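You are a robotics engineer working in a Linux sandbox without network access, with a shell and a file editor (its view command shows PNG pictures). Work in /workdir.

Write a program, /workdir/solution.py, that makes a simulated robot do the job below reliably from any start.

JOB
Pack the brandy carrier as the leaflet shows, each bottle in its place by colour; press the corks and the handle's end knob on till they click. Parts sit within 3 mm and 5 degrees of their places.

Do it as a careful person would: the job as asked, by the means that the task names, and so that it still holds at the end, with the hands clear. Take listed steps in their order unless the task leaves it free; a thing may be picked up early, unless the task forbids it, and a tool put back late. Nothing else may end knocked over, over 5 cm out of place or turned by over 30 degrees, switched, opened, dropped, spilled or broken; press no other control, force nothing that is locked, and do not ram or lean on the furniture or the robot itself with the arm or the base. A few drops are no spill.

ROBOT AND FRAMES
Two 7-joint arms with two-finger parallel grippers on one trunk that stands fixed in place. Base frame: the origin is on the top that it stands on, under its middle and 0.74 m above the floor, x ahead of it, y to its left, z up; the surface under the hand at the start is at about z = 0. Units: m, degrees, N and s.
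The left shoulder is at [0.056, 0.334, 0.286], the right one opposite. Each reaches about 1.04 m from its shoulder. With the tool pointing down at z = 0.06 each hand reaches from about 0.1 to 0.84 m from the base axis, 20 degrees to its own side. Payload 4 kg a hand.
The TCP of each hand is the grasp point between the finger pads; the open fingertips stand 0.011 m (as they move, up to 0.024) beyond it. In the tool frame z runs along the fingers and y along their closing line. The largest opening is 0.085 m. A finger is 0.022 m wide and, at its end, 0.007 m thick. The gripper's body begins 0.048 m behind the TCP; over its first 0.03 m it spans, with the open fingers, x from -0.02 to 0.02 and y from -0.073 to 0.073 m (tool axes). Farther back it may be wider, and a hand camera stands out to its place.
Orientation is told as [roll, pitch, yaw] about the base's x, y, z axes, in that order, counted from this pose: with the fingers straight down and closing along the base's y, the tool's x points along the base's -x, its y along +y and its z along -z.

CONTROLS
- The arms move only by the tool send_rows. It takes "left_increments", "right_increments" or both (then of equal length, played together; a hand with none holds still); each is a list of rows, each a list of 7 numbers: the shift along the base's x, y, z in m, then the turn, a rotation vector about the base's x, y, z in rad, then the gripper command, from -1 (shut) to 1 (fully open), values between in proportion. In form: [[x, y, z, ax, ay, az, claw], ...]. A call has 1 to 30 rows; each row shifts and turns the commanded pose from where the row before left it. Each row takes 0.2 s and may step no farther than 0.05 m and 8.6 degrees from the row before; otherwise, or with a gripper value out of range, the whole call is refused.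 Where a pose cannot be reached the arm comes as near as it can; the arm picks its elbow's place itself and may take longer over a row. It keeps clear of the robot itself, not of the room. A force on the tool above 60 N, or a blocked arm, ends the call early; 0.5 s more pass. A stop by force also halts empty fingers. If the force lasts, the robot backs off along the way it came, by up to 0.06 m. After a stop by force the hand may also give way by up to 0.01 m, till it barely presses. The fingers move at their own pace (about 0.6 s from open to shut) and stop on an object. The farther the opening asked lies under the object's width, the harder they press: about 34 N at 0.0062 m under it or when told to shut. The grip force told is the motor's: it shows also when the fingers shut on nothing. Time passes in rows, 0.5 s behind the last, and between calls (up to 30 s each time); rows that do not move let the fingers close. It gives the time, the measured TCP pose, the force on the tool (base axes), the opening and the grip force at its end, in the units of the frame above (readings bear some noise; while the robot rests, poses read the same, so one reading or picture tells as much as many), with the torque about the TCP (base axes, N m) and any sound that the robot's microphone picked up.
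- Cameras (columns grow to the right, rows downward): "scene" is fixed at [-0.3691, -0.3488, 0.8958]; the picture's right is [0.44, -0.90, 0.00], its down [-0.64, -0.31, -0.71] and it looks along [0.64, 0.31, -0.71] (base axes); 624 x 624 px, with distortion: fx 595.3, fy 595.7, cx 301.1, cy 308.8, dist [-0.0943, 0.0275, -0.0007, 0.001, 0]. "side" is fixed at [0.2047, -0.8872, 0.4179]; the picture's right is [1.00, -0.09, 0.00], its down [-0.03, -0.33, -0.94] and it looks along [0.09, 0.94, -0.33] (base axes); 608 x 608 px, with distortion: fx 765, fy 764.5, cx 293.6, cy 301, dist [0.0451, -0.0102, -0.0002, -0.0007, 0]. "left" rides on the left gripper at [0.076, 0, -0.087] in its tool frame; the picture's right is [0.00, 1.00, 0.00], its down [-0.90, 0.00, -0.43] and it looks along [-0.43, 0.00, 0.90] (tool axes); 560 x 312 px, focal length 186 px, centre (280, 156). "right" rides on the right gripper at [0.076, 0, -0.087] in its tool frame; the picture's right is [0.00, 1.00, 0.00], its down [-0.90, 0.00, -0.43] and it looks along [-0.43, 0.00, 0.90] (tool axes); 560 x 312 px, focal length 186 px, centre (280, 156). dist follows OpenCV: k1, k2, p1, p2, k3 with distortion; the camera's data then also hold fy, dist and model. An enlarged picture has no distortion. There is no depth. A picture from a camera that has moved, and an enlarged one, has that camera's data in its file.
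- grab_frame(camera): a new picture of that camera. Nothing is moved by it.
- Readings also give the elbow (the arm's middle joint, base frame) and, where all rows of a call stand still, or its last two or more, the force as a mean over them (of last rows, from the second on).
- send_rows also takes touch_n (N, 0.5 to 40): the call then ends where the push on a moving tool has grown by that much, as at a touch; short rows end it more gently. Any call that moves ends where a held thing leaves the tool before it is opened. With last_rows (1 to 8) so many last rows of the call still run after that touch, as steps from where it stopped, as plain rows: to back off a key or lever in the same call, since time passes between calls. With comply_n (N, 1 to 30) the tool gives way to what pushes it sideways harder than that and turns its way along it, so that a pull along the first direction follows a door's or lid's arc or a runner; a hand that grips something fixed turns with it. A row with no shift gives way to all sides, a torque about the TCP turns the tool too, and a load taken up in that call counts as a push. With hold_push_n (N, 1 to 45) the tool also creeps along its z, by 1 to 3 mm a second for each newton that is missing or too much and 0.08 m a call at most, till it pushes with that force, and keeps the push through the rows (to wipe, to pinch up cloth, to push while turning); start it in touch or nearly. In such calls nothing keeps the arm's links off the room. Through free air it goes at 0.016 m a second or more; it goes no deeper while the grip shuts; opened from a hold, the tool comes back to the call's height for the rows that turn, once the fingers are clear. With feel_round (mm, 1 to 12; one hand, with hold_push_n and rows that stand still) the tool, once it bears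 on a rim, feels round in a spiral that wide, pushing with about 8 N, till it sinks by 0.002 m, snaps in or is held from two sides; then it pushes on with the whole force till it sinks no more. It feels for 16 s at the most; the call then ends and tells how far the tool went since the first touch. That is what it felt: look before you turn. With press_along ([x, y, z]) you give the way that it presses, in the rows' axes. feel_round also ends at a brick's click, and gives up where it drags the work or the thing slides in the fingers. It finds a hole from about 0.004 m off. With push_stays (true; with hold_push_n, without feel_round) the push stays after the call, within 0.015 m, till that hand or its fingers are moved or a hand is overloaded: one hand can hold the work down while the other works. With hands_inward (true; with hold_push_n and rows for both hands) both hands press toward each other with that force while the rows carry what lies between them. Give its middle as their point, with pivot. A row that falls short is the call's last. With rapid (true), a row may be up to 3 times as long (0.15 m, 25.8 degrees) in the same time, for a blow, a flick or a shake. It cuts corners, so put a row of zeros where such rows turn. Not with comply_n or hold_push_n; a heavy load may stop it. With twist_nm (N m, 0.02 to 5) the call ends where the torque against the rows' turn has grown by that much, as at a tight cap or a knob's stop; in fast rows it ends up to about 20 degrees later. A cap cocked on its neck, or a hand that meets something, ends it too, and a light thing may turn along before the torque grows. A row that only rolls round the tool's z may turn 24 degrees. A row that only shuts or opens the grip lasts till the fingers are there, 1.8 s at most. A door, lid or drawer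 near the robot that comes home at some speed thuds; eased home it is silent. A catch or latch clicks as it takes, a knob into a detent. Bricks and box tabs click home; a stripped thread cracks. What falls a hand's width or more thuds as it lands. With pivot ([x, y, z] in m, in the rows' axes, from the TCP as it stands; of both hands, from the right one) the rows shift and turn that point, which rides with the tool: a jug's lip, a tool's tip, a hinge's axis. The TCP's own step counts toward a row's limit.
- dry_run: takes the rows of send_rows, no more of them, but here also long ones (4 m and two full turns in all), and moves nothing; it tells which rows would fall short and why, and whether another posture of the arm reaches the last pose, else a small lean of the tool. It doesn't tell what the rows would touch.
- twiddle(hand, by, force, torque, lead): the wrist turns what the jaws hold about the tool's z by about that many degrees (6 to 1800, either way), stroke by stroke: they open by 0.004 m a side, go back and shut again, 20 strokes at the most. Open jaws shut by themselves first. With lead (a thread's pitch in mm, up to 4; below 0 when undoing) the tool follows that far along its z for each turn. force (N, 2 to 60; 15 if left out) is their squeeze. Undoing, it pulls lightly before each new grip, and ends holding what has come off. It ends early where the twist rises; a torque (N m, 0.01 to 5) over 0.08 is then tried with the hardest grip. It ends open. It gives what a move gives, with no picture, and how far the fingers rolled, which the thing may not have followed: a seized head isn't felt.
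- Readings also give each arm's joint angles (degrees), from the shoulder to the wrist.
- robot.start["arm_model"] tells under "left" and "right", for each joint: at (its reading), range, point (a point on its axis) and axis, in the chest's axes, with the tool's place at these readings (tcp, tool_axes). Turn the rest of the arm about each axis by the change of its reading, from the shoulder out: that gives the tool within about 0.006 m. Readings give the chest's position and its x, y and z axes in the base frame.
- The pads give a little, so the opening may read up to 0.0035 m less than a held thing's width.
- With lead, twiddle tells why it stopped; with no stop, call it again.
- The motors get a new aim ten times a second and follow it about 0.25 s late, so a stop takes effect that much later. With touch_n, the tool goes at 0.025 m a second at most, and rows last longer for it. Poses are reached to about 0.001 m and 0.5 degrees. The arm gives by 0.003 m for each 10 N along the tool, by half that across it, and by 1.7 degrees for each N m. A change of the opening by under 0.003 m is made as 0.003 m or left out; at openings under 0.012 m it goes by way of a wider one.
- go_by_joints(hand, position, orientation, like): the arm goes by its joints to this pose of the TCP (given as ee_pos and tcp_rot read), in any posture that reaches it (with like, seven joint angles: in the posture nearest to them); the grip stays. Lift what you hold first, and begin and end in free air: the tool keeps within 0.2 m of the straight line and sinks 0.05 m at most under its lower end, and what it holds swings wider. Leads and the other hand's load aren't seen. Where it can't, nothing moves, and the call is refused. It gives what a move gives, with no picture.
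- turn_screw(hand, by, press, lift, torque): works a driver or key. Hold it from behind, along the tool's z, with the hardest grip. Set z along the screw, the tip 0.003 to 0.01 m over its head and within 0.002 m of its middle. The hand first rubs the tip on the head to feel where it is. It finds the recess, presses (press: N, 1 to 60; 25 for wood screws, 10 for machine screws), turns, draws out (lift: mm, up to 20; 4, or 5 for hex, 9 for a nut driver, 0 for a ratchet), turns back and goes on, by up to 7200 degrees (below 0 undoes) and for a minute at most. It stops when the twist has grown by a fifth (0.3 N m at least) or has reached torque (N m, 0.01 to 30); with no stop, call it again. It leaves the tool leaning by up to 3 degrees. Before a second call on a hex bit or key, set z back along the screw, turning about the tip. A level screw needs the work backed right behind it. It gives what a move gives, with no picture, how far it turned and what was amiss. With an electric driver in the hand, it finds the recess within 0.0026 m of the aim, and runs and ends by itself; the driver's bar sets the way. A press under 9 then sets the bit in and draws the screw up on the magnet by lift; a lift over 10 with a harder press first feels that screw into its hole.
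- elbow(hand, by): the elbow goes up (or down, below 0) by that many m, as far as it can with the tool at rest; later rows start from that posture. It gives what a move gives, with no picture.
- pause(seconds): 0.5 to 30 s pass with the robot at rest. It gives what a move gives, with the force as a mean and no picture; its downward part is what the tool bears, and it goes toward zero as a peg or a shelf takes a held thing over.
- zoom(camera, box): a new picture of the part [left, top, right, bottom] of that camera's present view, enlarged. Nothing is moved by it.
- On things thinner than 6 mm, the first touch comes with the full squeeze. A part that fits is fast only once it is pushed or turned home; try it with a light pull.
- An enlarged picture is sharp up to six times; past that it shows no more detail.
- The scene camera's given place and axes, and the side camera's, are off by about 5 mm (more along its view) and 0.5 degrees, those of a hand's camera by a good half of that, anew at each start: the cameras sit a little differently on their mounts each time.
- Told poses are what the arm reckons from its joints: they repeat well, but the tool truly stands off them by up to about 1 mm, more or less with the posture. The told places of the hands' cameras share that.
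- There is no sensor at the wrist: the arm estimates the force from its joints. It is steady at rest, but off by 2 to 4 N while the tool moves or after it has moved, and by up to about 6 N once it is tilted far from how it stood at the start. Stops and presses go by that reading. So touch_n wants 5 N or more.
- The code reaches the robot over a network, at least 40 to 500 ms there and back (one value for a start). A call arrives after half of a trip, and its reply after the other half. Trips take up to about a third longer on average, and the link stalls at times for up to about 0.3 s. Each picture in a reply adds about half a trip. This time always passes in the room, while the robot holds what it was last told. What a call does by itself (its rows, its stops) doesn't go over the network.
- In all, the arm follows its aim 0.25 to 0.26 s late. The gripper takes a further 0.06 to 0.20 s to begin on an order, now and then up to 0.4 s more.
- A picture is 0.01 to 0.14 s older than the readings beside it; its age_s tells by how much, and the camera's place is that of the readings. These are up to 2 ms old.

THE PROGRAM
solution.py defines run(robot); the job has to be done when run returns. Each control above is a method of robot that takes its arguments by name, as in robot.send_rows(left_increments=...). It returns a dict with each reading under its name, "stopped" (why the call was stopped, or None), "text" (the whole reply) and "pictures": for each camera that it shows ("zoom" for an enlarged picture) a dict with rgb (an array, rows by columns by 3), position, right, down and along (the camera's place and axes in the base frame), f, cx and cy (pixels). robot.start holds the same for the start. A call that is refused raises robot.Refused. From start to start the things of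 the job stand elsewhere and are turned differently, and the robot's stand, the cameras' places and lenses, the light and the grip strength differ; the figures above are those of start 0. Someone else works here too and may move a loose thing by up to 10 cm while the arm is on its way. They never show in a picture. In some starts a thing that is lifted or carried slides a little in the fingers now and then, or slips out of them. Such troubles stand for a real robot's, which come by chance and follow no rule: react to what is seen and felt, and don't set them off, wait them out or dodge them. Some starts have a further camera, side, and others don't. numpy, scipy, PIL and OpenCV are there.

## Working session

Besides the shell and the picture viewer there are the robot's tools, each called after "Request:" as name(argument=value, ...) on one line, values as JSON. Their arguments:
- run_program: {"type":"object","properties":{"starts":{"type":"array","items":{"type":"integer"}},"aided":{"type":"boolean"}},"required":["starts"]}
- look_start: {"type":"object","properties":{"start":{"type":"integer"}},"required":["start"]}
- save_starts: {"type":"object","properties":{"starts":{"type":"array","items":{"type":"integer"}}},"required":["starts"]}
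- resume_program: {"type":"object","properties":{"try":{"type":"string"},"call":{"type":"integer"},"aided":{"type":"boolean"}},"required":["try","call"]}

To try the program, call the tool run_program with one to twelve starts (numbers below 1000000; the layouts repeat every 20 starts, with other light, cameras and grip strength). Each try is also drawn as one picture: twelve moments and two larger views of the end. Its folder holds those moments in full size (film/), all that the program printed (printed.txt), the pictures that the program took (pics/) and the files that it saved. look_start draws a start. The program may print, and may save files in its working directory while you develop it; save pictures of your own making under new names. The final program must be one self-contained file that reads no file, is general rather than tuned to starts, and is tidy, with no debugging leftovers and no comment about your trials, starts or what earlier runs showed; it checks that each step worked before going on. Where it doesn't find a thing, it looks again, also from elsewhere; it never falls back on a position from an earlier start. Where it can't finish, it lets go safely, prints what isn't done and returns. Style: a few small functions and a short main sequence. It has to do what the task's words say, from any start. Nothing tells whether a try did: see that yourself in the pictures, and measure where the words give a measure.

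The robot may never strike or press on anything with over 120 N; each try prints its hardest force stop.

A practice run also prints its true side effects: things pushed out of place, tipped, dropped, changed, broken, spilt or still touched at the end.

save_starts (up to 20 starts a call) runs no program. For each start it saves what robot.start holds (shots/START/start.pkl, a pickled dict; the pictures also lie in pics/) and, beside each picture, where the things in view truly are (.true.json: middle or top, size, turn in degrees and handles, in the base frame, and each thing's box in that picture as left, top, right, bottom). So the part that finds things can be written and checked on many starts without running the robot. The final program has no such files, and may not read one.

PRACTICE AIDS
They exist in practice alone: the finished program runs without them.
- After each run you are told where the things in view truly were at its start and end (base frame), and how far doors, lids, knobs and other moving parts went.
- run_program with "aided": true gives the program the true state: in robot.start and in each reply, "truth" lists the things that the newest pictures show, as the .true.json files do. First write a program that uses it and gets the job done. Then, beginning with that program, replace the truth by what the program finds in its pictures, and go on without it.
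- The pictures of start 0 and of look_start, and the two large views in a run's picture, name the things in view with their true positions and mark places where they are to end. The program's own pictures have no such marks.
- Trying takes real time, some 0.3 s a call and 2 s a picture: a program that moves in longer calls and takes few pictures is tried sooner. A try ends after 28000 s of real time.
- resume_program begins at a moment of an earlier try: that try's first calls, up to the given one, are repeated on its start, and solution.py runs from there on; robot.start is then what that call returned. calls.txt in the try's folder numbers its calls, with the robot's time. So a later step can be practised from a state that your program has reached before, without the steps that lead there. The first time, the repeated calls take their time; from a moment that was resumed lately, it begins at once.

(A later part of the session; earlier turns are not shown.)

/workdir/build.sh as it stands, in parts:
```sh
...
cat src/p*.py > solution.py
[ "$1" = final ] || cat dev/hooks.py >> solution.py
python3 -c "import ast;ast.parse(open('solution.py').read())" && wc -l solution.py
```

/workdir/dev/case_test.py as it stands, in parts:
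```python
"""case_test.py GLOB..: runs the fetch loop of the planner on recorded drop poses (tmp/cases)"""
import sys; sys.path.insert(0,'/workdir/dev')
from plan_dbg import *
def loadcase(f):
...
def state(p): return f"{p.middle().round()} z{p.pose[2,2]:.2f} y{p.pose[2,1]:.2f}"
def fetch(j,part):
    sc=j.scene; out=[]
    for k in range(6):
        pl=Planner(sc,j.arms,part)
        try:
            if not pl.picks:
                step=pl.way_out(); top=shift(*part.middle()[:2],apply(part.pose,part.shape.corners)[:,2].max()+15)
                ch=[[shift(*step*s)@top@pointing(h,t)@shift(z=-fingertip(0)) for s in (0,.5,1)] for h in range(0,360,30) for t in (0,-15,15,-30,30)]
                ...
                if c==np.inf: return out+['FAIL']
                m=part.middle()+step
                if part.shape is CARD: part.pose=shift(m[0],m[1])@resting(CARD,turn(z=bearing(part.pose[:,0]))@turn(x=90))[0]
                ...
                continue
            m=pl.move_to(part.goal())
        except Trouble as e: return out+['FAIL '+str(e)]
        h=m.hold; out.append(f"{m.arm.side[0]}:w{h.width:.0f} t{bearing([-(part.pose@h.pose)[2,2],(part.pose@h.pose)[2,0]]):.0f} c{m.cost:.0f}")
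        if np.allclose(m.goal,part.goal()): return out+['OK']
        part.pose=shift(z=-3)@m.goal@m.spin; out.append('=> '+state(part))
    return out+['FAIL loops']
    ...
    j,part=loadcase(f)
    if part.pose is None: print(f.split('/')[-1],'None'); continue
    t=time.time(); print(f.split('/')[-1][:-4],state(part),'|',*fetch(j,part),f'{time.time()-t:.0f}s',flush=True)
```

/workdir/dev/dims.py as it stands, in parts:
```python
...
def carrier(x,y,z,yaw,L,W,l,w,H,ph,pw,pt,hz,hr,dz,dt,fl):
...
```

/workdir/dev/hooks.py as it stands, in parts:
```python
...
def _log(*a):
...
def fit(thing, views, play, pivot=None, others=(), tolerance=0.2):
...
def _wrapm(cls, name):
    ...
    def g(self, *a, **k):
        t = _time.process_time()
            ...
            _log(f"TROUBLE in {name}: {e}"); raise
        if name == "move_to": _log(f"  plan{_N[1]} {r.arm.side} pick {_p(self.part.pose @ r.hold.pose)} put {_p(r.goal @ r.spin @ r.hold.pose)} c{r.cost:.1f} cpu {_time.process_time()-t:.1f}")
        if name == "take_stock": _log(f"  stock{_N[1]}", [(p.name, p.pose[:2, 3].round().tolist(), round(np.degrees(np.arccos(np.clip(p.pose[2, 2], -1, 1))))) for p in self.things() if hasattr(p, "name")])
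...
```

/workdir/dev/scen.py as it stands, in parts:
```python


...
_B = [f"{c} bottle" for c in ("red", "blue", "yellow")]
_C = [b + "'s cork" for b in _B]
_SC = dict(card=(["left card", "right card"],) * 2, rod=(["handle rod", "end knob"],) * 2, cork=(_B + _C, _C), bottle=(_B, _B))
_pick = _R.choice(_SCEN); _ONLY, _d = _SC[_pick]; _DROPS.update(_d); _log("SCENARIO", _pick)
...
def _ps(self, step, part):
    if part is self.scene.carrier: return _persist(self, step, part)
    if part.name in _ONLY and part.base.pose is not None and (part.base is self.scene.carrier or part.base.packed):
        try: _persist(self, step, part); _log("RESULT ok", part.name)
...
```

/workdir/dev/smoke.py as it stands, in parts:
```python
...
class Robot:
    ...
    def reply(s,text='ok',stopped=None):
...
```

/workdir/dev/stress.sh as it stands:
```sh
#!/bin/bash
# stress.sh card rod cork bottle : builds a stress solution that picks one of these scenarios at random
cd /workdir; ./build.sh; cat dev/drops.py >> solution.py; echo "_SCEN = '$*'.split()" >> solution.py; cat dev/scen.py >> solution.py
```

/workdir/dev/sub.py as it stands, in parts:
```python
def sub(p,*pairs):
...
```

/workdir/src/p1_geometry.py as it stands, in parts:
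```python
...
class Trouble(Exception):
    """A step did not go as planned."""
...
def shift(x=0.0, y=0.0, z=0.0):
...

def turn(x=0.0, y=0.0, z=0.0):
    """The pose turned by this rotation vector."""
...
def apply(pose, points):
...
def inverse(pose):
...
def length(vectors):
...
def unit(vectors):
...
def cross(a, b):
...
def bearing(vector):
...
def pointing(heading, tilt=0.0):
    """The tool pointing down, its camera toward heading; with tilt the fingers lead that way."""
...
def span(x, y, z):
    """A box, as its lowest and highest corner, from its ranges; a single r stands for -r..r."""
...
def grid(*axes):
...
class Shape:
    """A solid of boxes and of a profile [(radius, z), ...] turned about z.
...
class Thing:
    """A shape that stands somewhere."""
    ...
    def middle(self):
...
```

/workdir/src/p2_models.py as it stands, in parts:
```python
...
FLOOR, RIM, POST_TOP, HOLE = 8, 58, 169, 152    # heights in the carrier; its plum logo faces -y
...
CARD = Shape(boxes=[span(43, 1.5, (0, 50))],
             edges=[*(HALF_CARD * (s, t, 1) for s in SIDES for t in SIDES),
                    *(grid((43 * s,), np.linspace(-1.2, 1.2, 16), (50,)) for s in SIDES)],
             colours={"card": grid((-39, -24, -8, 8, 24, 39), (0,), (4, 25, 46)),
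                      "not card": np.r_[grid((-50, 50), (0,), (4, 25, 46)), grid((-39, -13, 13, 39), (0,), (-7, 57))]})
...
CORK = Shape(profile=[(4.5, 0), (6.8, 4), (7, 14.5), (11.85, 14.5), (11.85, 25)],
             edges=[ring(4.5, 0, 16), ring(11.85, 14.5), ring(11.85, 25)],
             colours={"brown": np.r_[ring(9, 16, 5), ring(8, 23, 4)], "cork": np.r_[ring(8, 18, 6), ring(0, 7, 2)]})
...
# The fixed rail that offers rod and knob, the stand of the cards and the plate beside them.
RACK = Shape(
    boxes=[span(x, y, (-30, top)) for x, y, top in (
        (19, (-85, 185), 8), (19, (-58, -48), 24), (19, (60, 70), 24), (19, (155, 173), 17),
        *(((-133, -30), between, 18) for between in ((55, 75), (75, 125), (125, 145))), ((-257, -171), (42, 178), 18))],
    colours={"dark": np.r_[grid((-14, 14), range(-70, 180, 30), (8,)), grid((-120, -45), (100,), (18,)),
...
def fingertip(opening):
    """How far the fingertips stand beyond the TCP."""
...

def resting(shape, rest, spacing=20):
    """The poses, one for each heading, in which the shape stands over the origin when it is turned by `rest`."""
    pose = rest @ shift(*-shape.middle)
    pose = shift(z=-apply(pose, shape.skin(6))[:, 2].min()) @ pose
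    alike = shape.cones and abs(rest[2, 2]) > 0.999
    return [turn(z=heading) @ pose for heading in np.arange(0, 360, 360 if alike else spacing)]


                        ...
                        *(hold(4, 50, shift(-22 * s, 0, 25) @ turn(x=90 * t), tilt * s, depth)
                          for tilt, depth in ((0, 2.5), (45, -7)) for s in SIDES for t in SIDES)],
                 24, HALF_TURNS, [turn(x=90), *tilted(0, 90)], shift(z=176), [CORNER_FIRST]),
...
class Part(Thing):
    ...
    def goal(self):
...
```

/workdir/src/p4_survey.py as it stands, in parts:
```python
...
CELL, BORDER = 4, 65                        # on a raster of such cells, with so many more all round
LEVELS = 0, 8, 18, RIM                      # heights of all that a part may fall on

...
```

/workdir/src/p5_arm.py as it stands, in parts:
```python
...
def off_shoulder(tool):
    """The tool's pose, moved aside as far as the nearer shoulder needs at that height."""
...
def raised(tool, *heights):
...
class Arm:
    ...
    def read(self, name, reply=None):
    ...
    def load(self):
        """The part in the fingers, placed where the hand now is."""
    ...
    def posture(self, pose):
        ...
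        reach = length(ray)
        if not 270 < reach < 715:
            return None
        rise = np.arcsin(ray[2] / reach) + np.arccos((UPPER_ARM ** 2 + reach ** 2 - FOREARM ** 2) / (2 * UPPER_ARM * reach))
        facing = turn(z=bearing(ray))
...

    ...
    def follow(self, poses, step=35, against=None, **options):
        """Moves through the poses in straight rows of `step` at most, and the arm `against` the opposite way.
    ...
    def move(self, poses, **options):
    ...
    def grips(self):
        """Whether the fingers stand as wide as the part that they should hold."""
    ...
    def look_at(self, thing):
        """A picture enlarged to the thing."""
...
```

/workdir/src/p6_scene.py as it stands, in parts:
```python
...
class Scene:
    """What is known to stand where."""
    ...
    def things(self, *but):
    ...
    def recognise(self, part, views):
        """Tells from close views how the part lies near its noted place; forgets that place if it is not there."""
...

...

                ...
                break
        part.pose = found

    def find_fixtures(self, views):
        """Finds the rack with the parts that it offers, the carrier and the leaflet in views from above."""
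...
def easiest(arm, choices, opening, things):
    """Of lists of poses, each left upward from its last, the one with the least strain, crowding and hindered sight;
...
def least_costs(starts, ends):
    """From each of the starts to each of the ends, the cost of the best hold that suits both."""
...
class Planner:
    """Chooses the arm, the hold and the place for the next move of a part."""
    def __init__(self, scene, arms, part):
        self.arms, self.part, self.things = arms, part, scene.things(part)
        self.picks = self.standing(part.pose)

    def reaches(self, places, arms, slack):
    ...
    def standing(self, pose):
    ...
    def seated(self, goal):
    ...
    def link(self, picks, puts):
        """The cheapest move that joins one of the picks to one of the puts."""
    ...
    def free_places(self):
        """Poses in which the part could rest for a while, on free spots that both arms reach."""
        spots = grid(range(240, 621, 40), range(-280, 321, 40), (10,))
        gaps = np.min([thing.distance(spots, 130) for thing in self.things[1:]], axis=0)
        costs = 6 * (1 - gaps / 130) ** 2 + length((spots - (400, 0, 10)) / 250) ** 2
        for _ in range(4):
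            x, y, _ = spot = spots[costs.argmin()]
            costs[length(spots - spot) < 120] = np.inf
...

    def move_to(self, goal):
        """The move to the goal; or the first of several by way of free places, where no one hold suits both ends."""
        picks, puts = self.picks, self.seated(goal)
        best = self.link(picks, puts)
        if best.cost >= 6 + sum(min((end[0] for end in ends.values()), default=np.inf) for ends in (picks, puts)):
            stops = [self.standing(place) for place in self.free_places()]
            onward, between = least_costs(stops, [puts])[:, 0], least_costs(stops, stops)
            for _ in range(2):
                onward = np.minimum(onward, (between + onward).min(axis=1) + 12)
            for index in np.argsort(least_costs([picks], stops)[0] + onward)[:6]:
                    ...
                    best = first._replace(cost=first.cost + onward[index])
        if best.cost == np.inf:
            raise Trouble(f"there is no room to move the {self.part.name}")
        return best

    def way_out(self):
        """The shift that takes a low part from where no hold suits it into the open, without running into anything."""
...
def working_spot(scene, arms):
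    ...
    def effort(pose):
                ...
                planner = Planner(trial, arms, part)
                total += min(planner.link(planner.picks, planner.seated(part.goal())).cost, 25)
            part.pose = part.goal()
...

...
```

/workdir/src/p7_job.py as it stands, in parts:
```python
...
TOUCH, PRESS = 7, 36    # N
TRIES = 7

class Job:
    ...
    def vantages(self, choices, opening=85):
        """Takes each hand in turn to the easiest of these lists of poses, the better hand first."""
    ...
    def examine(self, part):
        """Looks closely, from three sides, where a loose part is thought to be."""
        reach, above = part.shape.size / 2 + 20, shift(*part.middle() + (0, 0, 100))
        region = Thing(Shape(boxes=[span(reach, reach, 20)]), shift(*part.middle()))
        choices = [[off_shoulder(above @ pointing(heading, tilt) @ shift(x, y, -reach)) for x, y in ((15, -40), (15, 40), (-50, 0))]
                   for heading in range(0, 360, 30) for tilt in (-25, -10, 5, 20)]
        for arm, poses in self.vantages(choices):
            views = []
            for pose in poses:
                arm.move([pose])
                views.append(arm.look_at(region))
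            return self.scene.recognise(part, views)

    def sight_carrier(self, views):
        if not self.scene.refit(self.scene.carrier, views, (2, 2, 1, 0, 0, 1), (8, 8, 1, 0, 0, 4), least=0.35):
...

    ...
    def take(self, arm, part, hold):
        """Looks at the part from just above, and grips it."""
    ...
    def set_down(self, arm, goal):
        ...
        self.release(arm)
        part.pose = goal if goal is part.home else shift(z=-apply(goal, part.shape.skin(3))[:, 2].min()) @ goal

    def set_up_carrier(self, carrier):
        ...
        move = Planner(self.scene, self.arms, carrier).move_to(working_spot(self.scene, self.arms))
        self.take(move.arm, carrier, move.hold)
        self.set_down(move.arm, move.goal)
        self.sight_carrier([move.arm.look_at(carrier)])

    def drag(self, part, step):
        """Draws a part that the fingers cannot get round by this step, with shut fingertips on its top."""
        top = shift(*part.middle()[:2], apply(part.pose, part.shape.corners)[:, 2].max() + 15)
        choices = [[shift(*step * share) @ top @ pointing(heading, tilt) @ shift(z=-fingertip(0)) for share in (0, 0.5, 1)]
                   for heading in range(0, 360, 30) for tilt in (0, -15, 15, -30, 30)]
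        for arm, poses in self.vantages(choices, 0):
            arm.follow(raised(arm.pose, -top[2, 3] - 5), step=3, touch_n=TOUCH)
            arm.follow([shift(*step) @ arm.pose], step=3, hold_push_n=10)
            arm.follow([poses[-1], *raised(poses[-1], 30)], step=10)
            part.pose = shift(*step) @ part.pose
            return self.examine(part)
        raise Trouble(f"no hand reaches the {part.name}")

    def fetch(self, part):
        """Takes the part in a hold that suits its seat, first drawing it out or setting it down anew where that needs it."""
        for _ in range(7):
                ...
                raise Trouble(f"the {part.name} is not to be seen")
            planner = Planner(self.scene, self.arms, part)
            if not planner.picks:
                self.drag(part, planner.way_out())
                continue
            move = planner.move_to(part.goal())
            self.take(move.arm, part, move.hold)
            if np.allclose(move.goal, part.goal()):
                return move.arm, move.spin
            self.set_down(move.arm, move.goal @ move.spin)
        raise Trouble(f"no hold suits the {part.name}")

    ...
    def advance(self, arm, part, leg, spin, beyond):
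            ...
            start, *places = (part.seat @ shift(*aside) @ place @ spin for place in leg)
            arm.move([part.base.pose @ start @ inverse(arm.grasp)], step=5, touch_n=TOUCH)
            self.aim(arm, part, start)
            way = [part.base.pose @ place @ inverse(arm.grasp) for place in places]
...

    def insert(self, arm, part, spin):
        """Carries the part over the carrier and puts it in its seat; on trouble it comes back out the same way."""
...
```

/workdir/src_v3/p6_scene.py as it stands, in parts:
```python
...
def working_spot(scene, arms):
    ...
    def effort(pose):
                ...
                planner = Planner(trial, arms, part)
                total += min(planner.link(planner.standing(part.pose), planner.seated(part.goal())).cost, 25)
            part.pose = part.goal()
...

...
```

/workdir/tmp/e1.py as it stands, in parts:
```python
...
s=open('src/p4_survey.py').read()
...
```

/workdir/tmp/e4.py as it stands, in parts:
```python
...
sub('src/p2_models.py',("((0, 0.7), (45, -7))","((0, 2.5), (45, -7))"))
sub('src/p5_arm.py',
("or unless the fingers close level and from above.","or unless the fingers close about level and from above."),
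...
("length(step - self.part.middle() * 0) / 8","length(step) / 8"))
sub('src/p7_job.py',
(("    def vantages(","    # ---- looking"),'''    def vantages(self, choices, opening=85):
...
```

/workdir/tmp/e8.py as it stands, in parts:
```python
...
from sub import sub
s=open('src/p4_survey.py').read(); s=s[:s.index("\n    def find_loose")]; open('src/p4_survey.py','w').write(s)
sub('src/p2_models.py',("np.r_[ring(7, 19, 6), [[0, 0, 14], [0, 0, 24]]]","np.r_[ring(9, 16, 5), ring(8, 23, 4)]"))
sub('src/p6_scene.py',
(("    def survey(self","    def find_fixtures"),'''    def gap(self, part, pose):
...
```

```bash
cd /workdir; export OMP_NUM_THREADS=1 OPENBLAS_NUM_THREADS=1
python3 - <<'E'
import sys; sys.path.insert(0,'dev')
from sub import sub
sub('src/p2_models.py',('for tilt, depth in ((0, 2.5), (45, -7))','for tilt, depth in ((0, 4), (45, -5.5))'))
sub('src/p5_arm.py',('''        if not 270 < reach < 715:
            return None
''','''        past_mast = abs(cross(self.shoulder, wrist)[2]) / length(ray[:2]) if self.sign * wrist[1] < 0 else np.inf
        if not 270 < reach < 715 or past_mast < 80:
            return None
'''))
sub('src/p6_scene.py',
('''        part.pose = found

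''','''        part.pose = None if found is None else settled(part.shape, found)

    def prefer_twin(self, part):
        """Lets a fallen part change roles with one just like it that still stands, and may be in its way."""
        for twin in self.parts:
            if (twin.kind is part.kind and twin.colours.keys() == part.colours.keys() and not twin.packed
                    and twin.pose is not None and part.pose[2, 2] < 0.99 < twin.pose[2, 2]):
                part.pose, twin.pose = twin.pose, part.pose

'''))
sub('src/p2_models.py',('''def resting(shape, rest, spacing=20):''','''def settled(shape, pose, within=5):
    """The pose, let down on the table if it is within this distance of it."""
    lowest = apply(pose, shape.skin(6))[:, 2].min()
    return shift(z=-lowest) @ pose if lowest < within else pose


def resting(shape, rest, spacing=20):'''),
('''    pose = rest @ shift(*-shape.middle)
    pose = shift(z=-apply(pose, shape.skin(6))[:, 2].min()) @ pose
''','''    pose = settled(shape, rest @ shift(*-shape.middle))
'''))
sub('src/p7_job.py',
('TRIES = 7','TRIES = 12'),
('''        choices = [[off_shoulder(above @ pointing(heading, tilt) @ shift(x, y, -reach)) for x, y in ((15, -40), (15, 40), (-50, 0))]
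                   for heading in range(0, 360, 30) for tilt in (-25, -10, 5, 20)]
        for arm, poses in self.vantages(choices):
            views = []
            for pose in poses:
                arm.move([pose])
''','''        tour = np.r_[np.linspace((15, -40), (15, 40), 9), np.linspace((15, 40), (-50, 0), 9)[1:]]
        choices = [[off_shoulder(shift(z=higher) @ above @ pointing(heading, tilt) @ shift(x, y, -reach)) for x, y in tour]
                   for higher in (0, 50) for heading in range(0, 360, 30) for tilt in (-25, -10, 5, 20)]
        for arm, poses in self.vantages(choices):
            views = []
            for pose in poses[::8]:
                arm.move([pose])
'''),
('''        part.pose = goal if goal is part.home else shift(z=-apply(goal, part.shape.skin(3))[:, 2].min()) @ goal
''','''        part.pose = goal if goal is part.home else settled(part.shape, goal)
'''),
(('    def drag(self, part, step):','        raise Trouble(f"no hand reaches'),'''    def drag(self, part, step):
        """Shoves a part that the fingers cannot get round by this step, with shut fingertips behind it or else on top."""
        skin = apply(part.pose, part.shape.skin(6))
        top = shift(*part.middle()[:2], max(skin[:, 2].max(), RACK_TOP) + 8)
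        for behind in np.max((part.middle() - skin) @ unit(step)) + 14, 0:
            way = np.linspace(0, step + min(behind, 8) * unit(step), 14) - behind * unit(step)
            choices = [[shift(*along) @ top @ pointing(heading, tilt) @ shift(z=-fingertip(0)) for along in way]
                       for heading in range(0, 360, 30) for tilt in (0, -15, 15, -30, 30)]
            for arm, poses in self.vantages(choices, 0):
                arm.follow(raised(arm.pose, -top[2, 3] - 5), step=3, touch_n=TOUCH)
                arm.follow([shift(*way[-1] - way[0]) @ arm.pose], step=3, hold_push_n=8)
                arm.follow([poses[-1], *raised(poses[-1], 30)], step=10)
                part.pose = shift(*step) @ part.pose
                return self.examine(part)
'''),
('''            planner = Planner(self.scene, self.arms, part)
            if not planner.picks:''','''            self.scene.prefer_twin(part)
            planner = Planner(self.scene, self.arms, part)
            if not planner.picks:'''),
('''            arm.move([part.base.pose @ start @ inverse(arm.grasp)], step=5, touch_n=TOUCH)
''','''            if arm.follow([part.base.pose @ start @ inverse(arm.grasp)], step=5, touch_n=TOUCH) and arm.grips():
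                continue
'''))
E
sed -n '/def drag/,/def fetch/p' src/p7_job.py; cat dev/sub.py
```

```text
    def drag(self, part, step):
        """Shoves a part that the fingers cannot get round by this step, with shut fingertips behind it or else on top."""
        skin = apply(part.pose, part.shape.skin(6))
        top = shift(*part.middle()[:2], max(skin[:, 2].max(), RACK_TOP) + 8)
        for behind in np.max((part.middle() - skin) @ unit(step)) + 14, 0:
            way = np.linspace(0, step + min(behind, 8) * unit(step), 14) - behind * unit(step)
            choices = [[shift(*along) @ top @ pointing(heading, tilt) @ shift(z=-fingertip(0)) for along in way]
                       for heading in range(0, 360, 30) for tilt in (0, -15, 15, -30, 30)]
            for arm, poses in self.vantages(choices, 0):
                arm.follow(raised(arm.pose, -top[2, 3] - 5), step=3, touch_n=TOUCH)
                arm.follow([shift(*way[-1] - way[0]) @ arm.pose], step=3, hold_push_n=8)
                arm.follow([poses[-1], *raised(poses[-1], 30)], step=10)
                part.pose = shift(*step) @ part.pose
                return self.examine(part)
        raise Trouble(f"no hand reaches the {part.name}")

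    def fetch(self, part):
def sub(p,*pairs):
    s=open(p).read()
    for old,new in pairs:
        if isinstance(old,tuple):
            a=s.index(old[0]); b=s.index(old[1],a); s=s[:a]+new+s[b:]
        else:
            assert s.count(old)==1,(p,old,s.count(old)); s=s.replace(old,new)
    open(p,'w').write(s)
```

```bash
cd /workdir; export OMP_NUM_THREADS=1 OPENBLAS_NUM_THREADS=1
python3 - <<'E'
import sys; sys.path.insert(0,'dev')
from sub import sub
sub('src/p7_job.py',
('hold_push_n=8','hold_push_n=10'),
('step=5, touch_n=TOUCH) and arm.grips():','step=5, touch_n=TOUCH):'),
(('        reach, above = part.shape.size / 2 + 20','    def sight_carrier'),'''        reach = part.shape.size / 2 + 20
        region = Thing(Shape(boxes=[span(reach, reach, 20)]), shift(*part.middle()))
        tour = np.r_[np.linspace((15, -40), (15, 40), 9), np.linspace((15, 40), (-50, 0), 9)[1:]]
        for above in shift(z=100) @ region.pose, shift(z=170) @ region.pose:
            choices = [[off_shoulder(above @ pointing(heading, tilt) @ shift(x, y, -reach)) for x, y in tour]
                       for heading in range(0, 360, 30) for tilt in (-25, -10, 5, 20)]
            for arm, poses in self.vantages(choices):
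                views = []
                for pose in poses[::8]:
                    arm.move([pose])
                    views.append(arm.look_at(region))
                return self.scene.recognise(part, views)

'''))
sub('src/p2_models.py',('''RACK = Shape(
''','''RACK_TOP = 18
RACK = Shape(
'''),
('between, 18) for between in ((55, 75), (75, 125), (125, 145))), ((-257, -171), (42, 178), 18))],','between, RACK_TOP) for between in ((55, 75), (75, 125), (125, 145))),\n        ((-257, -171), (42, 178), RACK_TOP))],'))
sub('src/p4_survey.py',('LEVELS = 0, 8, 18, RIM   ','LEVELS = 0, FLOOR, RACK_TOP, RIM'))
E
python3 - <<'E'
# collect new card cases from run 017: first recognised pose after each drop
import re,glob,pickle,sys
sys.path.insert(0,'/workdir/dev')
from fits import *
for f in sorted(glob.glob('/workdir/runs/017_*/log.txt')):
    run=f.split('/')[-2]; want=False; L=open(f).read().split('\n')
    for i,l in enumerate(L):
        if l.startswith('DROPPED'): want=True
        m=re.search(r'fit(\d+) recognise (.* card)',l)
        if want and m and 'None' not in L[i+1]:
            want=False; d=pickle.load(open(f'/workdir/runs/{run}/fit{int(m[1]):03d}.pkl','rb')); s=pickle.load(open(sorted(glob.glob(f"/workdir/runs/{run}/survey*.pkl"))[-1],'rb'))
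            sc=Scene(); o=dict(d['others']); o[m[2]]=settled(CARD,d['pose'])
            pickle.dump(dict(part=m[2],parts=[(p.name,o.get(p.name),False) for p in [sc.carrier]+sc.parts],fixed=s['fixed']),open(f"/workdir/tmp/cases/card_{run[-3:]}_{m[1]}.pkl",'wb'))
E
python3 - <<'E'
import sys; sys.path.insert(0,'/workdir/dev')
from sub import sub
sub('/workdir/dev/case_test.py',
(('                step=pl.way_out()','                m=part.middle()+step'),'''                step=pl.way_out(); skin=apply(part.pose,part.shape.skin(6)); top=shift(*part.middle()[:2],max(skin[:,2].max(),RACK_TOP)+8)
                for behind in np.max((part.middle()-skin)@unit(step))+14,0:
                    way=np.linspace(0,step+min(behind,8)*unit(step),14)-behind*unit(step)
                    ch=[[shift(*a)@top@pointing(h,t)@shift(z=-fingertip(0)) for a in way] for h in range(0,360,30) for t in (0,-15,15,-30,30)]
                    c=min(easiest(a,ch,0,sc.things())[0] for a in j.arms)
                    if c<np.inf: break
                out.append(f"drag{step[:2].round()}b{behind:.0f}c{c:.0f}")
                if c==np.inf: return out+['FAIL']
'''),
('''    for k in range(6):
        pl=''','''    for k in range(7):
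        before=part.pose; sc.prefer_twin(part)
        if part.pose is not before and part.shape is CARD:
            out.append('twin'); part.pose=part.goal(); part.packed=True; part=sc.parts[1]
        else: pass
        pl='''),
("out.append('=> '+state(part))","out.append('=>')"),
("f\"{m.arm.side[0]}:w{h.width:.0f} t{bearing([-(part.pose@h.pose)[2,2],(part.pose@h.pose)[2,0]]):.0f} c{m.cost:.0f}\"","f\"{m.arm.side[0]}w{h.width:.0f}t{bearing([-(part.pose@h.pose)[2,2],(part.pose@h.pose)[2,0]]):.0f}c{m.cost:.0f}\""),
("    if part.pose is None: print","    if part.pose is not None: part.pose=settled(part.shape,part.pose)\n    if part.shape is CORK: j.scene.prefer_twin=lambda p:None\n    if part.pose is None: print"))
E
(python3 dev/case_test.py card_3 > tmp/a.txt 2>&1 & python3 dev/case_test.py cork rod > tmp/b.txt 2>&1; wait); cat tmp/a.txt tmp/b.txt | cut -c1-170
```

```text
card_300_15 [ 327. -126.   33.] z0.98 y-0.00 | twin lw3t-4c4 OK 0s
card_300_43 [291. -95.  51.] z0.07 y0.61 | lw50t-7c15 => rw3t-45c10 OK 3s
card_301_13 [ 427. -152.   20.] z0.00 y1.00 | twin lw50t-45c24 => rw3t-45c9 => rw3t15c3 OK 6s
card_301_38 [396. -53.  13.] z0.47 y0.88 | drag[39. 10.]b59c0 rw50t0c38 => lw50t-45c24 => rw3t-45c9 => rw3t15c3 OK 9s
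card_302_19 [405.  61.   2.] z0.00 y1.00 | twin FAIL there is no room to move the right card 5s
card_302_42 [422. -94.  14.] z-0.48 y0.88 | drag[-20.  35.]b55c0 FAIL there is no room to move the right card 5s
card_303_13 [420. -76.  30.] z1.00 y-0.01 | lw3t-15c4 OK 0s
card_303_30 [425. 174.   2.] z0.00 y1.00 | drag[ 35. -20.]b0c0 rw50t0c43 => rw50t-45c25 => lw3t45c9 => rw3t15c3 OK 9s
card_305_13 [ 362. -253.   15.] z-0.53 y0.85 | twin drag[-10. -39.]b46c1 FAIL there is no room to move the right card 6s
card_305_63 [ 370. -140.   12.] z-0.42 y0.91 | drag[-10.  39.]b48c1 lw50t45c41 => rw3t45c12 => rw3t-15c5 OK 6s
card_306_15 [ 420. -188.   30.] z0.99 y-0.00 | rw3t-8c7 OK 0s
card_306_32 [ 320. -178.   25.] z0.99 y0.11 | rw3t-15c6 OK 0s
card_309_13 [ 418. -325.   25.] z-1.00 y0.01 | twin drag[-40.   0.]b57c1 drag[ -34. -126.]b49c1 rw50t0c38 => lw50t45c22 => lw3t-45c10 OK 7s
card_311_15 [ 425. -152.   20.] z0.00 y1.00 | twin lw50t-45c23 => rw3t45c9 => rw3t15c3 OK 6s
card_311_40 [435. -56.   2.] z0.00 y1.00 | drag[-126.   34.]b0cinf FAIL 5s
card_313_13 [ 425. -301.   20.] z0.00 y1.00 | twin rw50t0c50 => lw50t45c35 => rw3t-45c12 => rw3t15c5 OK 10s
card_313_34 [ 424. -165.    2.] z0.00 y1.00 | rw50t0c50 => lw50t45c35 => rw3t-45c12 => rw3t15c5 OK 10s
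card_314_13 [ 411. -122.    9.] z0.00 y1.00 | twin drag[ -0. -80.]b39c1 lw50t-45c29 => lw3t45c9 => rw3t15c3 OK 6s
card_317_13 [ 424. -251.   20.] z0.00 y1.00 | twin rw50t0c48 => lw50t45c35 => rw3t-45c9 => rw3t15c3 OK 9s
card_317_32 [ 411. -163.    2.] z0.00 y1.00 | drag[-10.  39.]b50c1 rw50t0c49 => lw50t45c35 => rw3t-45c9 => rw3t15c3 OK 10s
card_318_15 [ 552. -175.    5.] z-0.13 y0.99 | twin rw50t44c45 => lw3t45c14 => lw3t15c4 OK 8s
card_318_53 [ 437. -194.   19.] z-0.12 y0.99 | rw50t2c52 => lw50t-45c35 => rw3t-45c10 => rw3t15c4 OK 11s
cork_200_87 [270.  71.  10.] z0.43 y0.00 | rw24t-19c6 OK 2s
cork_200_89 [381. 111.  12.] z0.00 y0.00 | rw24t0c9 => lw24t-45c7 OK 5s
cork_200_91 [ 412. -328.   12.] z-1.00 y0.00 | rw24t-45c17 => lw24t-45c7 OK 5s
cork_200_93 [405.  34.  12.] z-1.00 y0.00 | rw24t45c16 => lw24t-45c6 OK 6s
cork_200_95 [ 412. -328.   12.] z-1.00 y0.00 | rw24t-45c16 => lw24t-45c7 OK 6s
cork_200_97.pkl None
cork_202_89 [491. -59.  12.] z0.00 y0.00 | rw24t-45c6 OK 2s
cork_202_91 [612. -71.  12.] z-1.00 y0.00 | lw24t45c17 => lw24t-45c10 => lw24t0c1 OK 14s
cork_202_93.pkl None
cork_202_95 [ 280. -140.   29.] z0.40 y0.04 | lw24t-26c5 OK 2s
cork_202_97 [ 143. -279.   12.] z-1.00 y0.00 | lw24t45c19 => lw24t-45c10 => lw24t0c1 OK 15s
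cork_205_87 [393. 116.  12.] z-1.00 y0.00 | rw24t-45c18 => rw24t-45c6 OK 6s
cork_205_89 [423.  58.  10.] z0.43 y0.00 | lw24t-26c12 => rw24t-45c7 => rw24t10c1 OK 10s
cork_205_91 [ 418. -324.   10.] z0.43 y0.00 | drag[-40.   0.]b29c6 rw24t-34c5 OK 2s
cork_205_93 [423.  58.  10.] z0.43 y0.00 | lw24t-26c9 => lw24t-45c6 OK 6s
cork_205_95 [ 115. -165.   12.] z-1.00 y0.00 | lw24t45c15 => lw24t-45c7 OK 6s
cork_205_97 [423.  58.  10.] z0.43 y0.00 | lw24t-26c9 => rw24t-45c7 OK 7s
cork_209_77 [ 465. -208.   12.] z0.00 y0.00 | rw24t-0c10 => rw24t-45c6 OK 6s
cork_209_79 [ 599. -264.   12.] z-1.00 y0.00 | rw24t-45c15 => rw24t-45c7 OK 6s
cork_209_81 [ 599. -264.   12.] z-1.00 y0.00 | rw24t-45c16 => rw24t-45c8 OK 6s
cork_209_83 [ 599. -264.   14.] z-0.98 y0.04 | rw24t35c14 => rw24t0c7 => lw24t-45c6 OK 11s
cork_209_85 [ 599. -264.   12.] z-1.00 y0.00 | lw24t45c15 => lw24t-45c7 OK 7s
cork_209_87 [225.   9.  12.] z-1.00 y0.00 | rw24t-45c15 => rw24t-45c8 OK 7s
rod_200_99 [ 486. -270.    9.] z-0.03 y0.00 | rw22t-18c5 OK 0s
rod_201_27 [ 491. -255.   27.] z-0.03 y0.00 | rw22t-18c5 OK 0s
rod_202_101 [ 503. -256.   42.] z-0.20 y0.06 | rw22t-8c4 OK 0s
rod_203_27 [ 515. -157.   24.] z0.15 y-0.04 | rw22t-28c10 OK 0s
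rod_205_99 [ 467. -304.   22.] z0.13 y-0.06 | rw12t-7c10 => rw22t-18c5 OK 2s
rod_206_27 [ 552. -323.    9.] z-0.03 y0.00 | rw22t-18c5 OK 0s
rod_209_89 [ 437. -306.   26.] z-0.03 y0.00 | rw22t-28c3 OK 0s
rod_211_28 [ 352. -101.    9.] z-0.03 y0.00 | drag[ -0. -40.]b0c0 rw22t-18c8 OK 3s
rod_213_28 [ 426. -268.   36.] z-0.35 y0.04 | rw22t-10c3 OK 0s
rod_214_27 [ 388. -113.   45.] z0.40 y-0.02 | rw12t-24c12 => rw22t-18c6 OK 2s
rod_217_27 [ 490. -358.   32.] z0.01 y0.03 | rw22t-20c5 OK 0s
rod_218_27 [ 444. -338.   22.] z0.13 y-0.16 | drag[-92. -92.]b102c0 drag[39. 10.]b83c0 drag[-40.   0.]b63c0 drag[-39. -10.]b80c0 drag[39. 10.]b83c0 drag[-39. -10.]b80c0 d
```

```bash
cd /workdir; export OMP_NUM_THREADS=1 OPENBLAS_NUM_THREADS=1
cat > tmp/c1.py <<'E'
import sys; sys.path.insert(0,'/workdir/dev')
from case_test import *
for name,step in (('card_302_19',None),('card_302_42',(-20,35)),('card_305_13',(-10,-39)),('card_311_40',None)):
    j,part=loadcase(f'/workdir/tmp/cases/{name}.pkl'); sc=j.scene; part.pose=settled(CARD,part.pose)
    if part is sc.parts[0]: sc.parts[1].pose=part.pose; part.pose=part.goal(); part.packed=True; part=sc.parts[1]
    if step: m=part.middle(); part.pose=shift(m[0]+step[0],m[1]+step[1])@resting(CARD,turn(z=bearing(part.pose[:,0]))@turn(x=90))[0]
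    pl=Planner(sc,j.arms,part); print(name,'carrier',sc.carrier.pose[:2,3].round(),part.middle().round(),[(a.side,n,round(v[0])) for (a,n),v in pl.picks.items()])
    puts=pl.seated(part.goal()); print(' puts',[(a.side[0],n,round(v[0])) for (a,n),v in puts.items()])
    places=list(pl.free_places()); stops=[pl.standing(p) for p in places]
    print(' spots',{tuple(apply(p,CARD.middle)[:2].round()) for p in places})
    onward,between=least_costs(stops,[puts])[:,0],least_costs(stops,stops)
    for _ in range(2): onward=np.minimum(onward,(between+onward).min(axis=1)+12)
    first=least_costs([pl.picks],stops)[0]; print(' ',np.isfinite(first).sum(),np.isfinite(onward).sum(),np.sort(first+onward)[:6].round())
E
python3 tmp/c1.py
```

```text
card_302_19 carrier [339.  60.] [405.  61.   2.] [('left', 10, 4), ('right', 10, 4), ('left', 11, 9), ('right', 11, 8)]
 puts [('l', 0, 3), ('r', 0, 3), ('l', 1, 3), ('r', 1, 3), ('l', 2, 5), ('r', 2, 5), ('l', 3, 2), ('r', 3, 2), ('l', 4, 4), ('r', 4, 4), ('r', 5, 10), ('r', 6, 9)]
 spots {(np.float64(440.0), np.float64(120.0)), (np.float64(240.0), np.float64(0.0)), (np.float64(600.0), np.float64(0.0)), (np.float64(440.0), np.float64(0.0))}
  9 40 [inf inf inf inf inf inf]
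card_302_42 carrier [340.  60.] [402. -59.   2.] [('left', 10, 8), ('right', 10, 8)]
 puts [('l', 0, 3), ('r', 0, 3), ('l', 1, 3), ('r', 1, 3), ('l', 2, 5), ('r', 2, 5), ('l', 3, 2), ('r', 3, 2), ('l', 4, 4), ('r', 4, 4), ('r', 5, 10), ('r', 6, 9)]
 spots {(np.float64(440.0), np.float64(120.0)), (np.float64(240.0), np.float64(0.0)), (np.float64(600.0), np.float64(0.0)), (np.float64(440.0), np.float64(0.0))}
  9 40 [inf inf inf inf inf inf]
card_305_13 carrier [520.   1.] [ 352. -292.    2.] [('left', 10, 14), ('left', 11, 14)]
 puts [('l', 0, 6), ('r', 0, 5), ('l', 1, 6), ('r', 1, 6), ('l', 2, 8), ('r', 2, 8), ('l', 3, 5), ('r', 3, 4), ('l', 4, 9), ('r', 4, 9)]
 spots {(np.float64(400.0), np.float64(-40.0)), (np.float64(240.0), np.float64(0.0)), (np.float64(600.0), np.float64(-200.0)), (np.float64(240.0), np.float64(120.0))}
  12 72 [59. 59. 59. 60. inf inf]
card_311_40 carrier [399.  35.] [435. -56.   2.] []
 puts [('l', 0, 2), ('l', 1, 3), ('l', 2, 5), ('l', 3, 2), ('r', 3, 3), ('l', 4, 4), ('r', 4, 6), ('l', 5, 8), ('l', 6, 7)]
 spots {(np.float64(280.0), np.float64(0.0)), (np.float64(600.0), np.float64(-240.0)), (np.float64(280.0), np.float64(160.0)), (np.float64(600.0), np.float64(-120.0))}
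  0 92 [inf inf inf inf inf inf]
```

```bash
cd /workdir; export OMP_NUM_THREADS=1 OPENBLAS_NUM_THREADS=1
python3 - <<'E'
import sys; sys.path.insert(0,'dev')
from sub import sub
sub('src/p6_scene.py',
('''        """Poses in which the part could rest for a while, on free spots that both arms reach."""
        spots = grid(range(240, 621, 40), range(-280, 321, 40), (10,))''','''        """Poses in which the part could rest for a while, on free spots in easy reach."""
        spots = grid(range(200, 661, 20), range(-400, 441, 20), (10,))'''),
('''        for _ in range(4):
            x, y, _ = spot''','''        for _ in range(8):
            x, y, _ = spot'''),
('''        """The move to the goal; or the first of several by way of free places, where no one hold suits both ends."""
        picks, puts = self.picks, self.seated(goal)
        best = self.link(picks, puts)
        if best.cost >= 6 + sum(min((end[0] for end in ends.values()), default=np.inf) for ends in (picks, puts)):
''','''        """The move to the goal; or the first of several by way of free places, where no one hold suits both ends.
        None if the part cannot be got from where it is."""
        picks, puts = self.standing(self.part.pose), self.seated(goal)
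        if not puts:
            raise Trouble(f"there is no room at the {self.part.name}'s place")
        best = self.link(picks, puts)
        if picks and best.cost >= 6 + sum(min(end[0] for end in ends.values()) for ends in (picks, puts)):
'''),
('''        if best.cost == np.inf:
            raise Trouble(f"there is no room to move the {self.part.name}")
        return best
''','''        return best if best.cost < np.inf else None
'''),
('''        self.picks = self.standing(part.pose)
''',''),
('planner.link(planner.picks, planner.seated(part.goal()))','planner.link(planner.standing(part.pose), planner.seated(part.goal()))'))
sub('src/p7_job.py',
('''            if not planner.picks:
                self.drag(part, planner.way_out())
                continue
            move = planner.move_to(part.goal())
''','''            move = planner.move_to(part.goal())
            if move is None:
                self.drag(part, planner.way_out())
                continue
'''),
('''        self.take(move.arm, carrier, move.hold)
''','''        if move is None:
            raise Trouble("there is no room to move the carrier")
        self.take(move.arm, carrier, move.hold)
'''))
sub('dev/case_test.py',('            if not pl.picks:\n','            m=pl.move_to(part.goal())\n            if m is None:\n'),('''                continue
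            m=pl.move_to(part.goal())
''','                continue\n'))
sub('dev/hooks.py',('if name == "move_to": _log(f"  plan','if name == "move_to" and r: _log(f"  plan'))
E
(python3 dev/case_test.py card_30 > tmp/a.txt 2>&1 & python3 dev/case_test.py card_31 card_2 > tmp/b.txt 2>&1; wait); cat tmp/a.txt tmp/b.txt | cut -c1-170 | grep -v "| [lr]w3t[-0-9]*c[0-9]* OK"
```

```text
card_300_15 [ 327. -126.   33.] z0.98 y-0.00 | twin lw3t-4c4 OK 0s
card_300_43 [291. -95.  51.] z0.07 y0.61 | lw50t-7c16 => rw3t-45c10 OK 5s
card_301_13 [ 427. -152.   20.] z0.00 y1.00 | twin lw50t-45c24 => rw3t-45c9 => lw3t15c3 OK 11s
card_301_38 [396. -53.  13.] z0.47 y0.88 | drag[39. 10.]b59c0 rw50t0c37 => rw50t45c22 => rw3t-45c8 => lw3t15c3 OK 17s
card_302_19 [405.  61.   2.] z0.00 y1.00 | twin rw50t0c37 => rw50t45c22 => rw3t-45c9 => rw3t15c3 OK 18s
card_302_42 [422. -94.  14.] z-0.48 y0.88 | drag[-20.  35.]b55c0 rw50t0c41 => rw50t45c22 => rw3t-45c9 => rw3t15c3 OK 18s
card_303_30 [425. 174.   2.] z0.00 y1.00 | drag[ 35. -20.]b0c0 rw50t0c43 => rw50t-45c25 => lw3t45c9 => lw3t-15c3 OK 15s
card_305_13 [ 362. -253.   15.] z-0.53 y0.85 | twin drag[-10. -39.]b46c1 drag[-126.  -34.]b62c9 rw50t-45c37 => lw3t45c11 => rw3t-15c5 OK 18s
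card_305_63 [ 370. -140.   12.] z-0.42 y0.91 | drag[-10.  39.]b48c1 lw50t45c40 => rw3t45c11 => rw3t-15c5 OK 10s
card_309_13 [ 418. -325.   25.] z-1.00 y0.01 | twin drag[-40.   0.]b57c1 drag[ -34. -126.]b49c1 rw50t0c38 => rw50t-45c23 => lw3t-45c10 OK 13s
card_200_11 [ 320. -103.   20.] z0.00 y1.00 | twin rw50t0c35 => rw50t-45c20 => lw3t-45c9 OK 11s
card_201_11 [363.  53.  43.] z0.00 y0.00 | twin drag[ 69. -40.]b35c0 rw50t0c36 => rw50t45c22 => rw3t-45c8 => lw3t15c3 OK 17s
card_202_13 [ 420. -204.   15.] z-0.52 y0.85 | twin drag[-10. -39.]b47c1 rw50t0c50 => rw50t45c31 => rw3t-45c9 => rw3t15c3 OK 17s
card_202_15 [413. -84.  10.] z-0.35 y0.94 | drag[28. 28.]b61c1 rw50t0c50 => rw50t45c31 => rw3t-45c9 => rw3t15c3 OK 17s
card_203_11 [455.  47.  10.] z0.00 y0.98 | twin rw50t33c30 => lw3t45c10 => lw3t-15c4 OK 8s
card_205_11 [ 368. -202.   20.] z-0.01 y1.00 | twin lw50t-45c36 => rw3t-45c10 => rw3t-15c5 OK 10s
card_205_13 [ 370. -198.   24.] z0.04 y1.00 | lw50t-44c32 => rw3t-45c10 => rw3t-15c5 OK 10s
card_206_11 [ 322. -202.   20.] z0.00 y1.00 | twin rw50t0c36 => rw50t-45c21 => lw3t-45c9 OK 11s
card_209_11 [ 538. -169.    2.] z0.00 y1.00 | twin rw50t0c37 => rw50t-45c22 => lw3t-45c10 OK 11s
card_209_13 [ 427. -242.   13.] z-0.47 y0.88 | drag[20. 35.]b55c1 rw50t0c49 => rw50t-45c22 => lw3t-45c10 OK 12s
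card_211_13 [394. -20.   2.] z0.00 y1.00 | drag[ -0. -40.]b0c0 lw50t0c46 => rw50t45c21 => rw3t-45c9 => rw3t15c3 OK 18s
card_213_15 [ 432. -200.    2.] z0.00 y1.00 | drag[126.  34.]b0c0 rw50t0c37 => rw50t-45c22 => lw3t-45c10 OK 12s
card_214_11 [410.  26.   2.] z0.00 y1.00 | twin rw50t0c39 => rw50t-45c25 => lw3t-45c9 => rw3t15c3 OK 13s
card_217_11 [364. -85.   2.] z0.00 y1.00 | twin drag[ 20. -35.]b42c2 rw50t0c49 => rw50t-45c33 => lw3t45c11 => lw3t15c4 OK 20s
card_218_13 [476. -80.   2.] z0.00 y1.00 | drag[-69. -40.]b0c0 lw50t45c36 => lw3t-45c10 => rw3t15c4 OK 14s
card_311_15 [ 425. -152.   20.] z0.00 y1.00 | twin lw50t-45c23 => rw3t-45c11 OK 6s
card_311_40 [435. -56.   2.] z0.00 y1.00 | drag[-126.   34.]b0cinf FAIL 5s
card_313_13 [ 425. -301.   20.] z0.00 y1.00 | twin rw50t0c49 => lw50t45c34 => rw3t-45c11 => rw3t15c6 OK 16s
card_313_34 [ 424. -165.    2.] z0.00 y1.00 | lw50t0c50 => lw50t-45c34 => rw3t-45c11 => rw3t15c6 OK 16s
card_314_13 [ 411. -122.    9.] z0.00 y1.00 | twin drag[ -0. -80.]b39c1 lw50t-45c28 => lw3t45c9 => rw3t15c3 OK 10s
card_317_13 [ 424. -251.   20.] z0.00 y1.00 | twin rw50t0c48 => rw50t-45c33 => lw3t45c11 => lw3t15c4 OK 19s
card_317_32 [ 411. -163.    2.] z0.00 y1.00 | drag[-10.  39.]b50c1 rw50t0c49 => rw50t-45c33 => lw3t45c11 => lw3t15c4 OK 20s
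card_318_15 [ 552. -175.    5.] z-0.13 y0.99 | twin rw50t44c38 => rw3t-45c10 => rw3t15c4 OK 11s
card_318_53 [ 437. -194.   19.] z-0.12 y0.99 | rw50t2c49 => rw50t45c33 => rw3t-45c10 => rw3t15c4 OK 16s
```

```bash
cd /workdir; export OMP_NUM_THREADS=1 OPENBLAS_NUM_THREADS=1
python3 - <<'E'
import sys; sys.path.insert(0,'dev')
from sub import sub
sub('dev/scen.py',('bottle=(_B, _B))','bottle=(_B, _B),\n           mix=([_B[1], _B[2], _C[1], _C[2], "handle rod", "end knob"],) * 2)\nTRIES = 5'),
('    if part.name in _ONLY and','    if max(a.reply["time"] for a in self.arms) < 2000 and part.name in _ONLY and'))
E
dev/stress.sh mix; python3 dev/smoke.py 1 2>&1 | tail -2; grep -E "RESULT|SCEN" tmp/smoke/log.txt; rm -rf src_v4; cp -r src src_v4
```

```text
1459 solution.py
Trouble: the left hand stopped on its way: stopped in row 2 (x): INDUCED drop
smoke done: sim 955 calls 359 real 36
SCENARIO mix
RESULT ok blue bottle
RESULT ok yellow bottle
RESULT ok blue bottle's cork
RESULT ok yellow bottle's cork
RESULT ok handle rod
RESULT ok end knob
```

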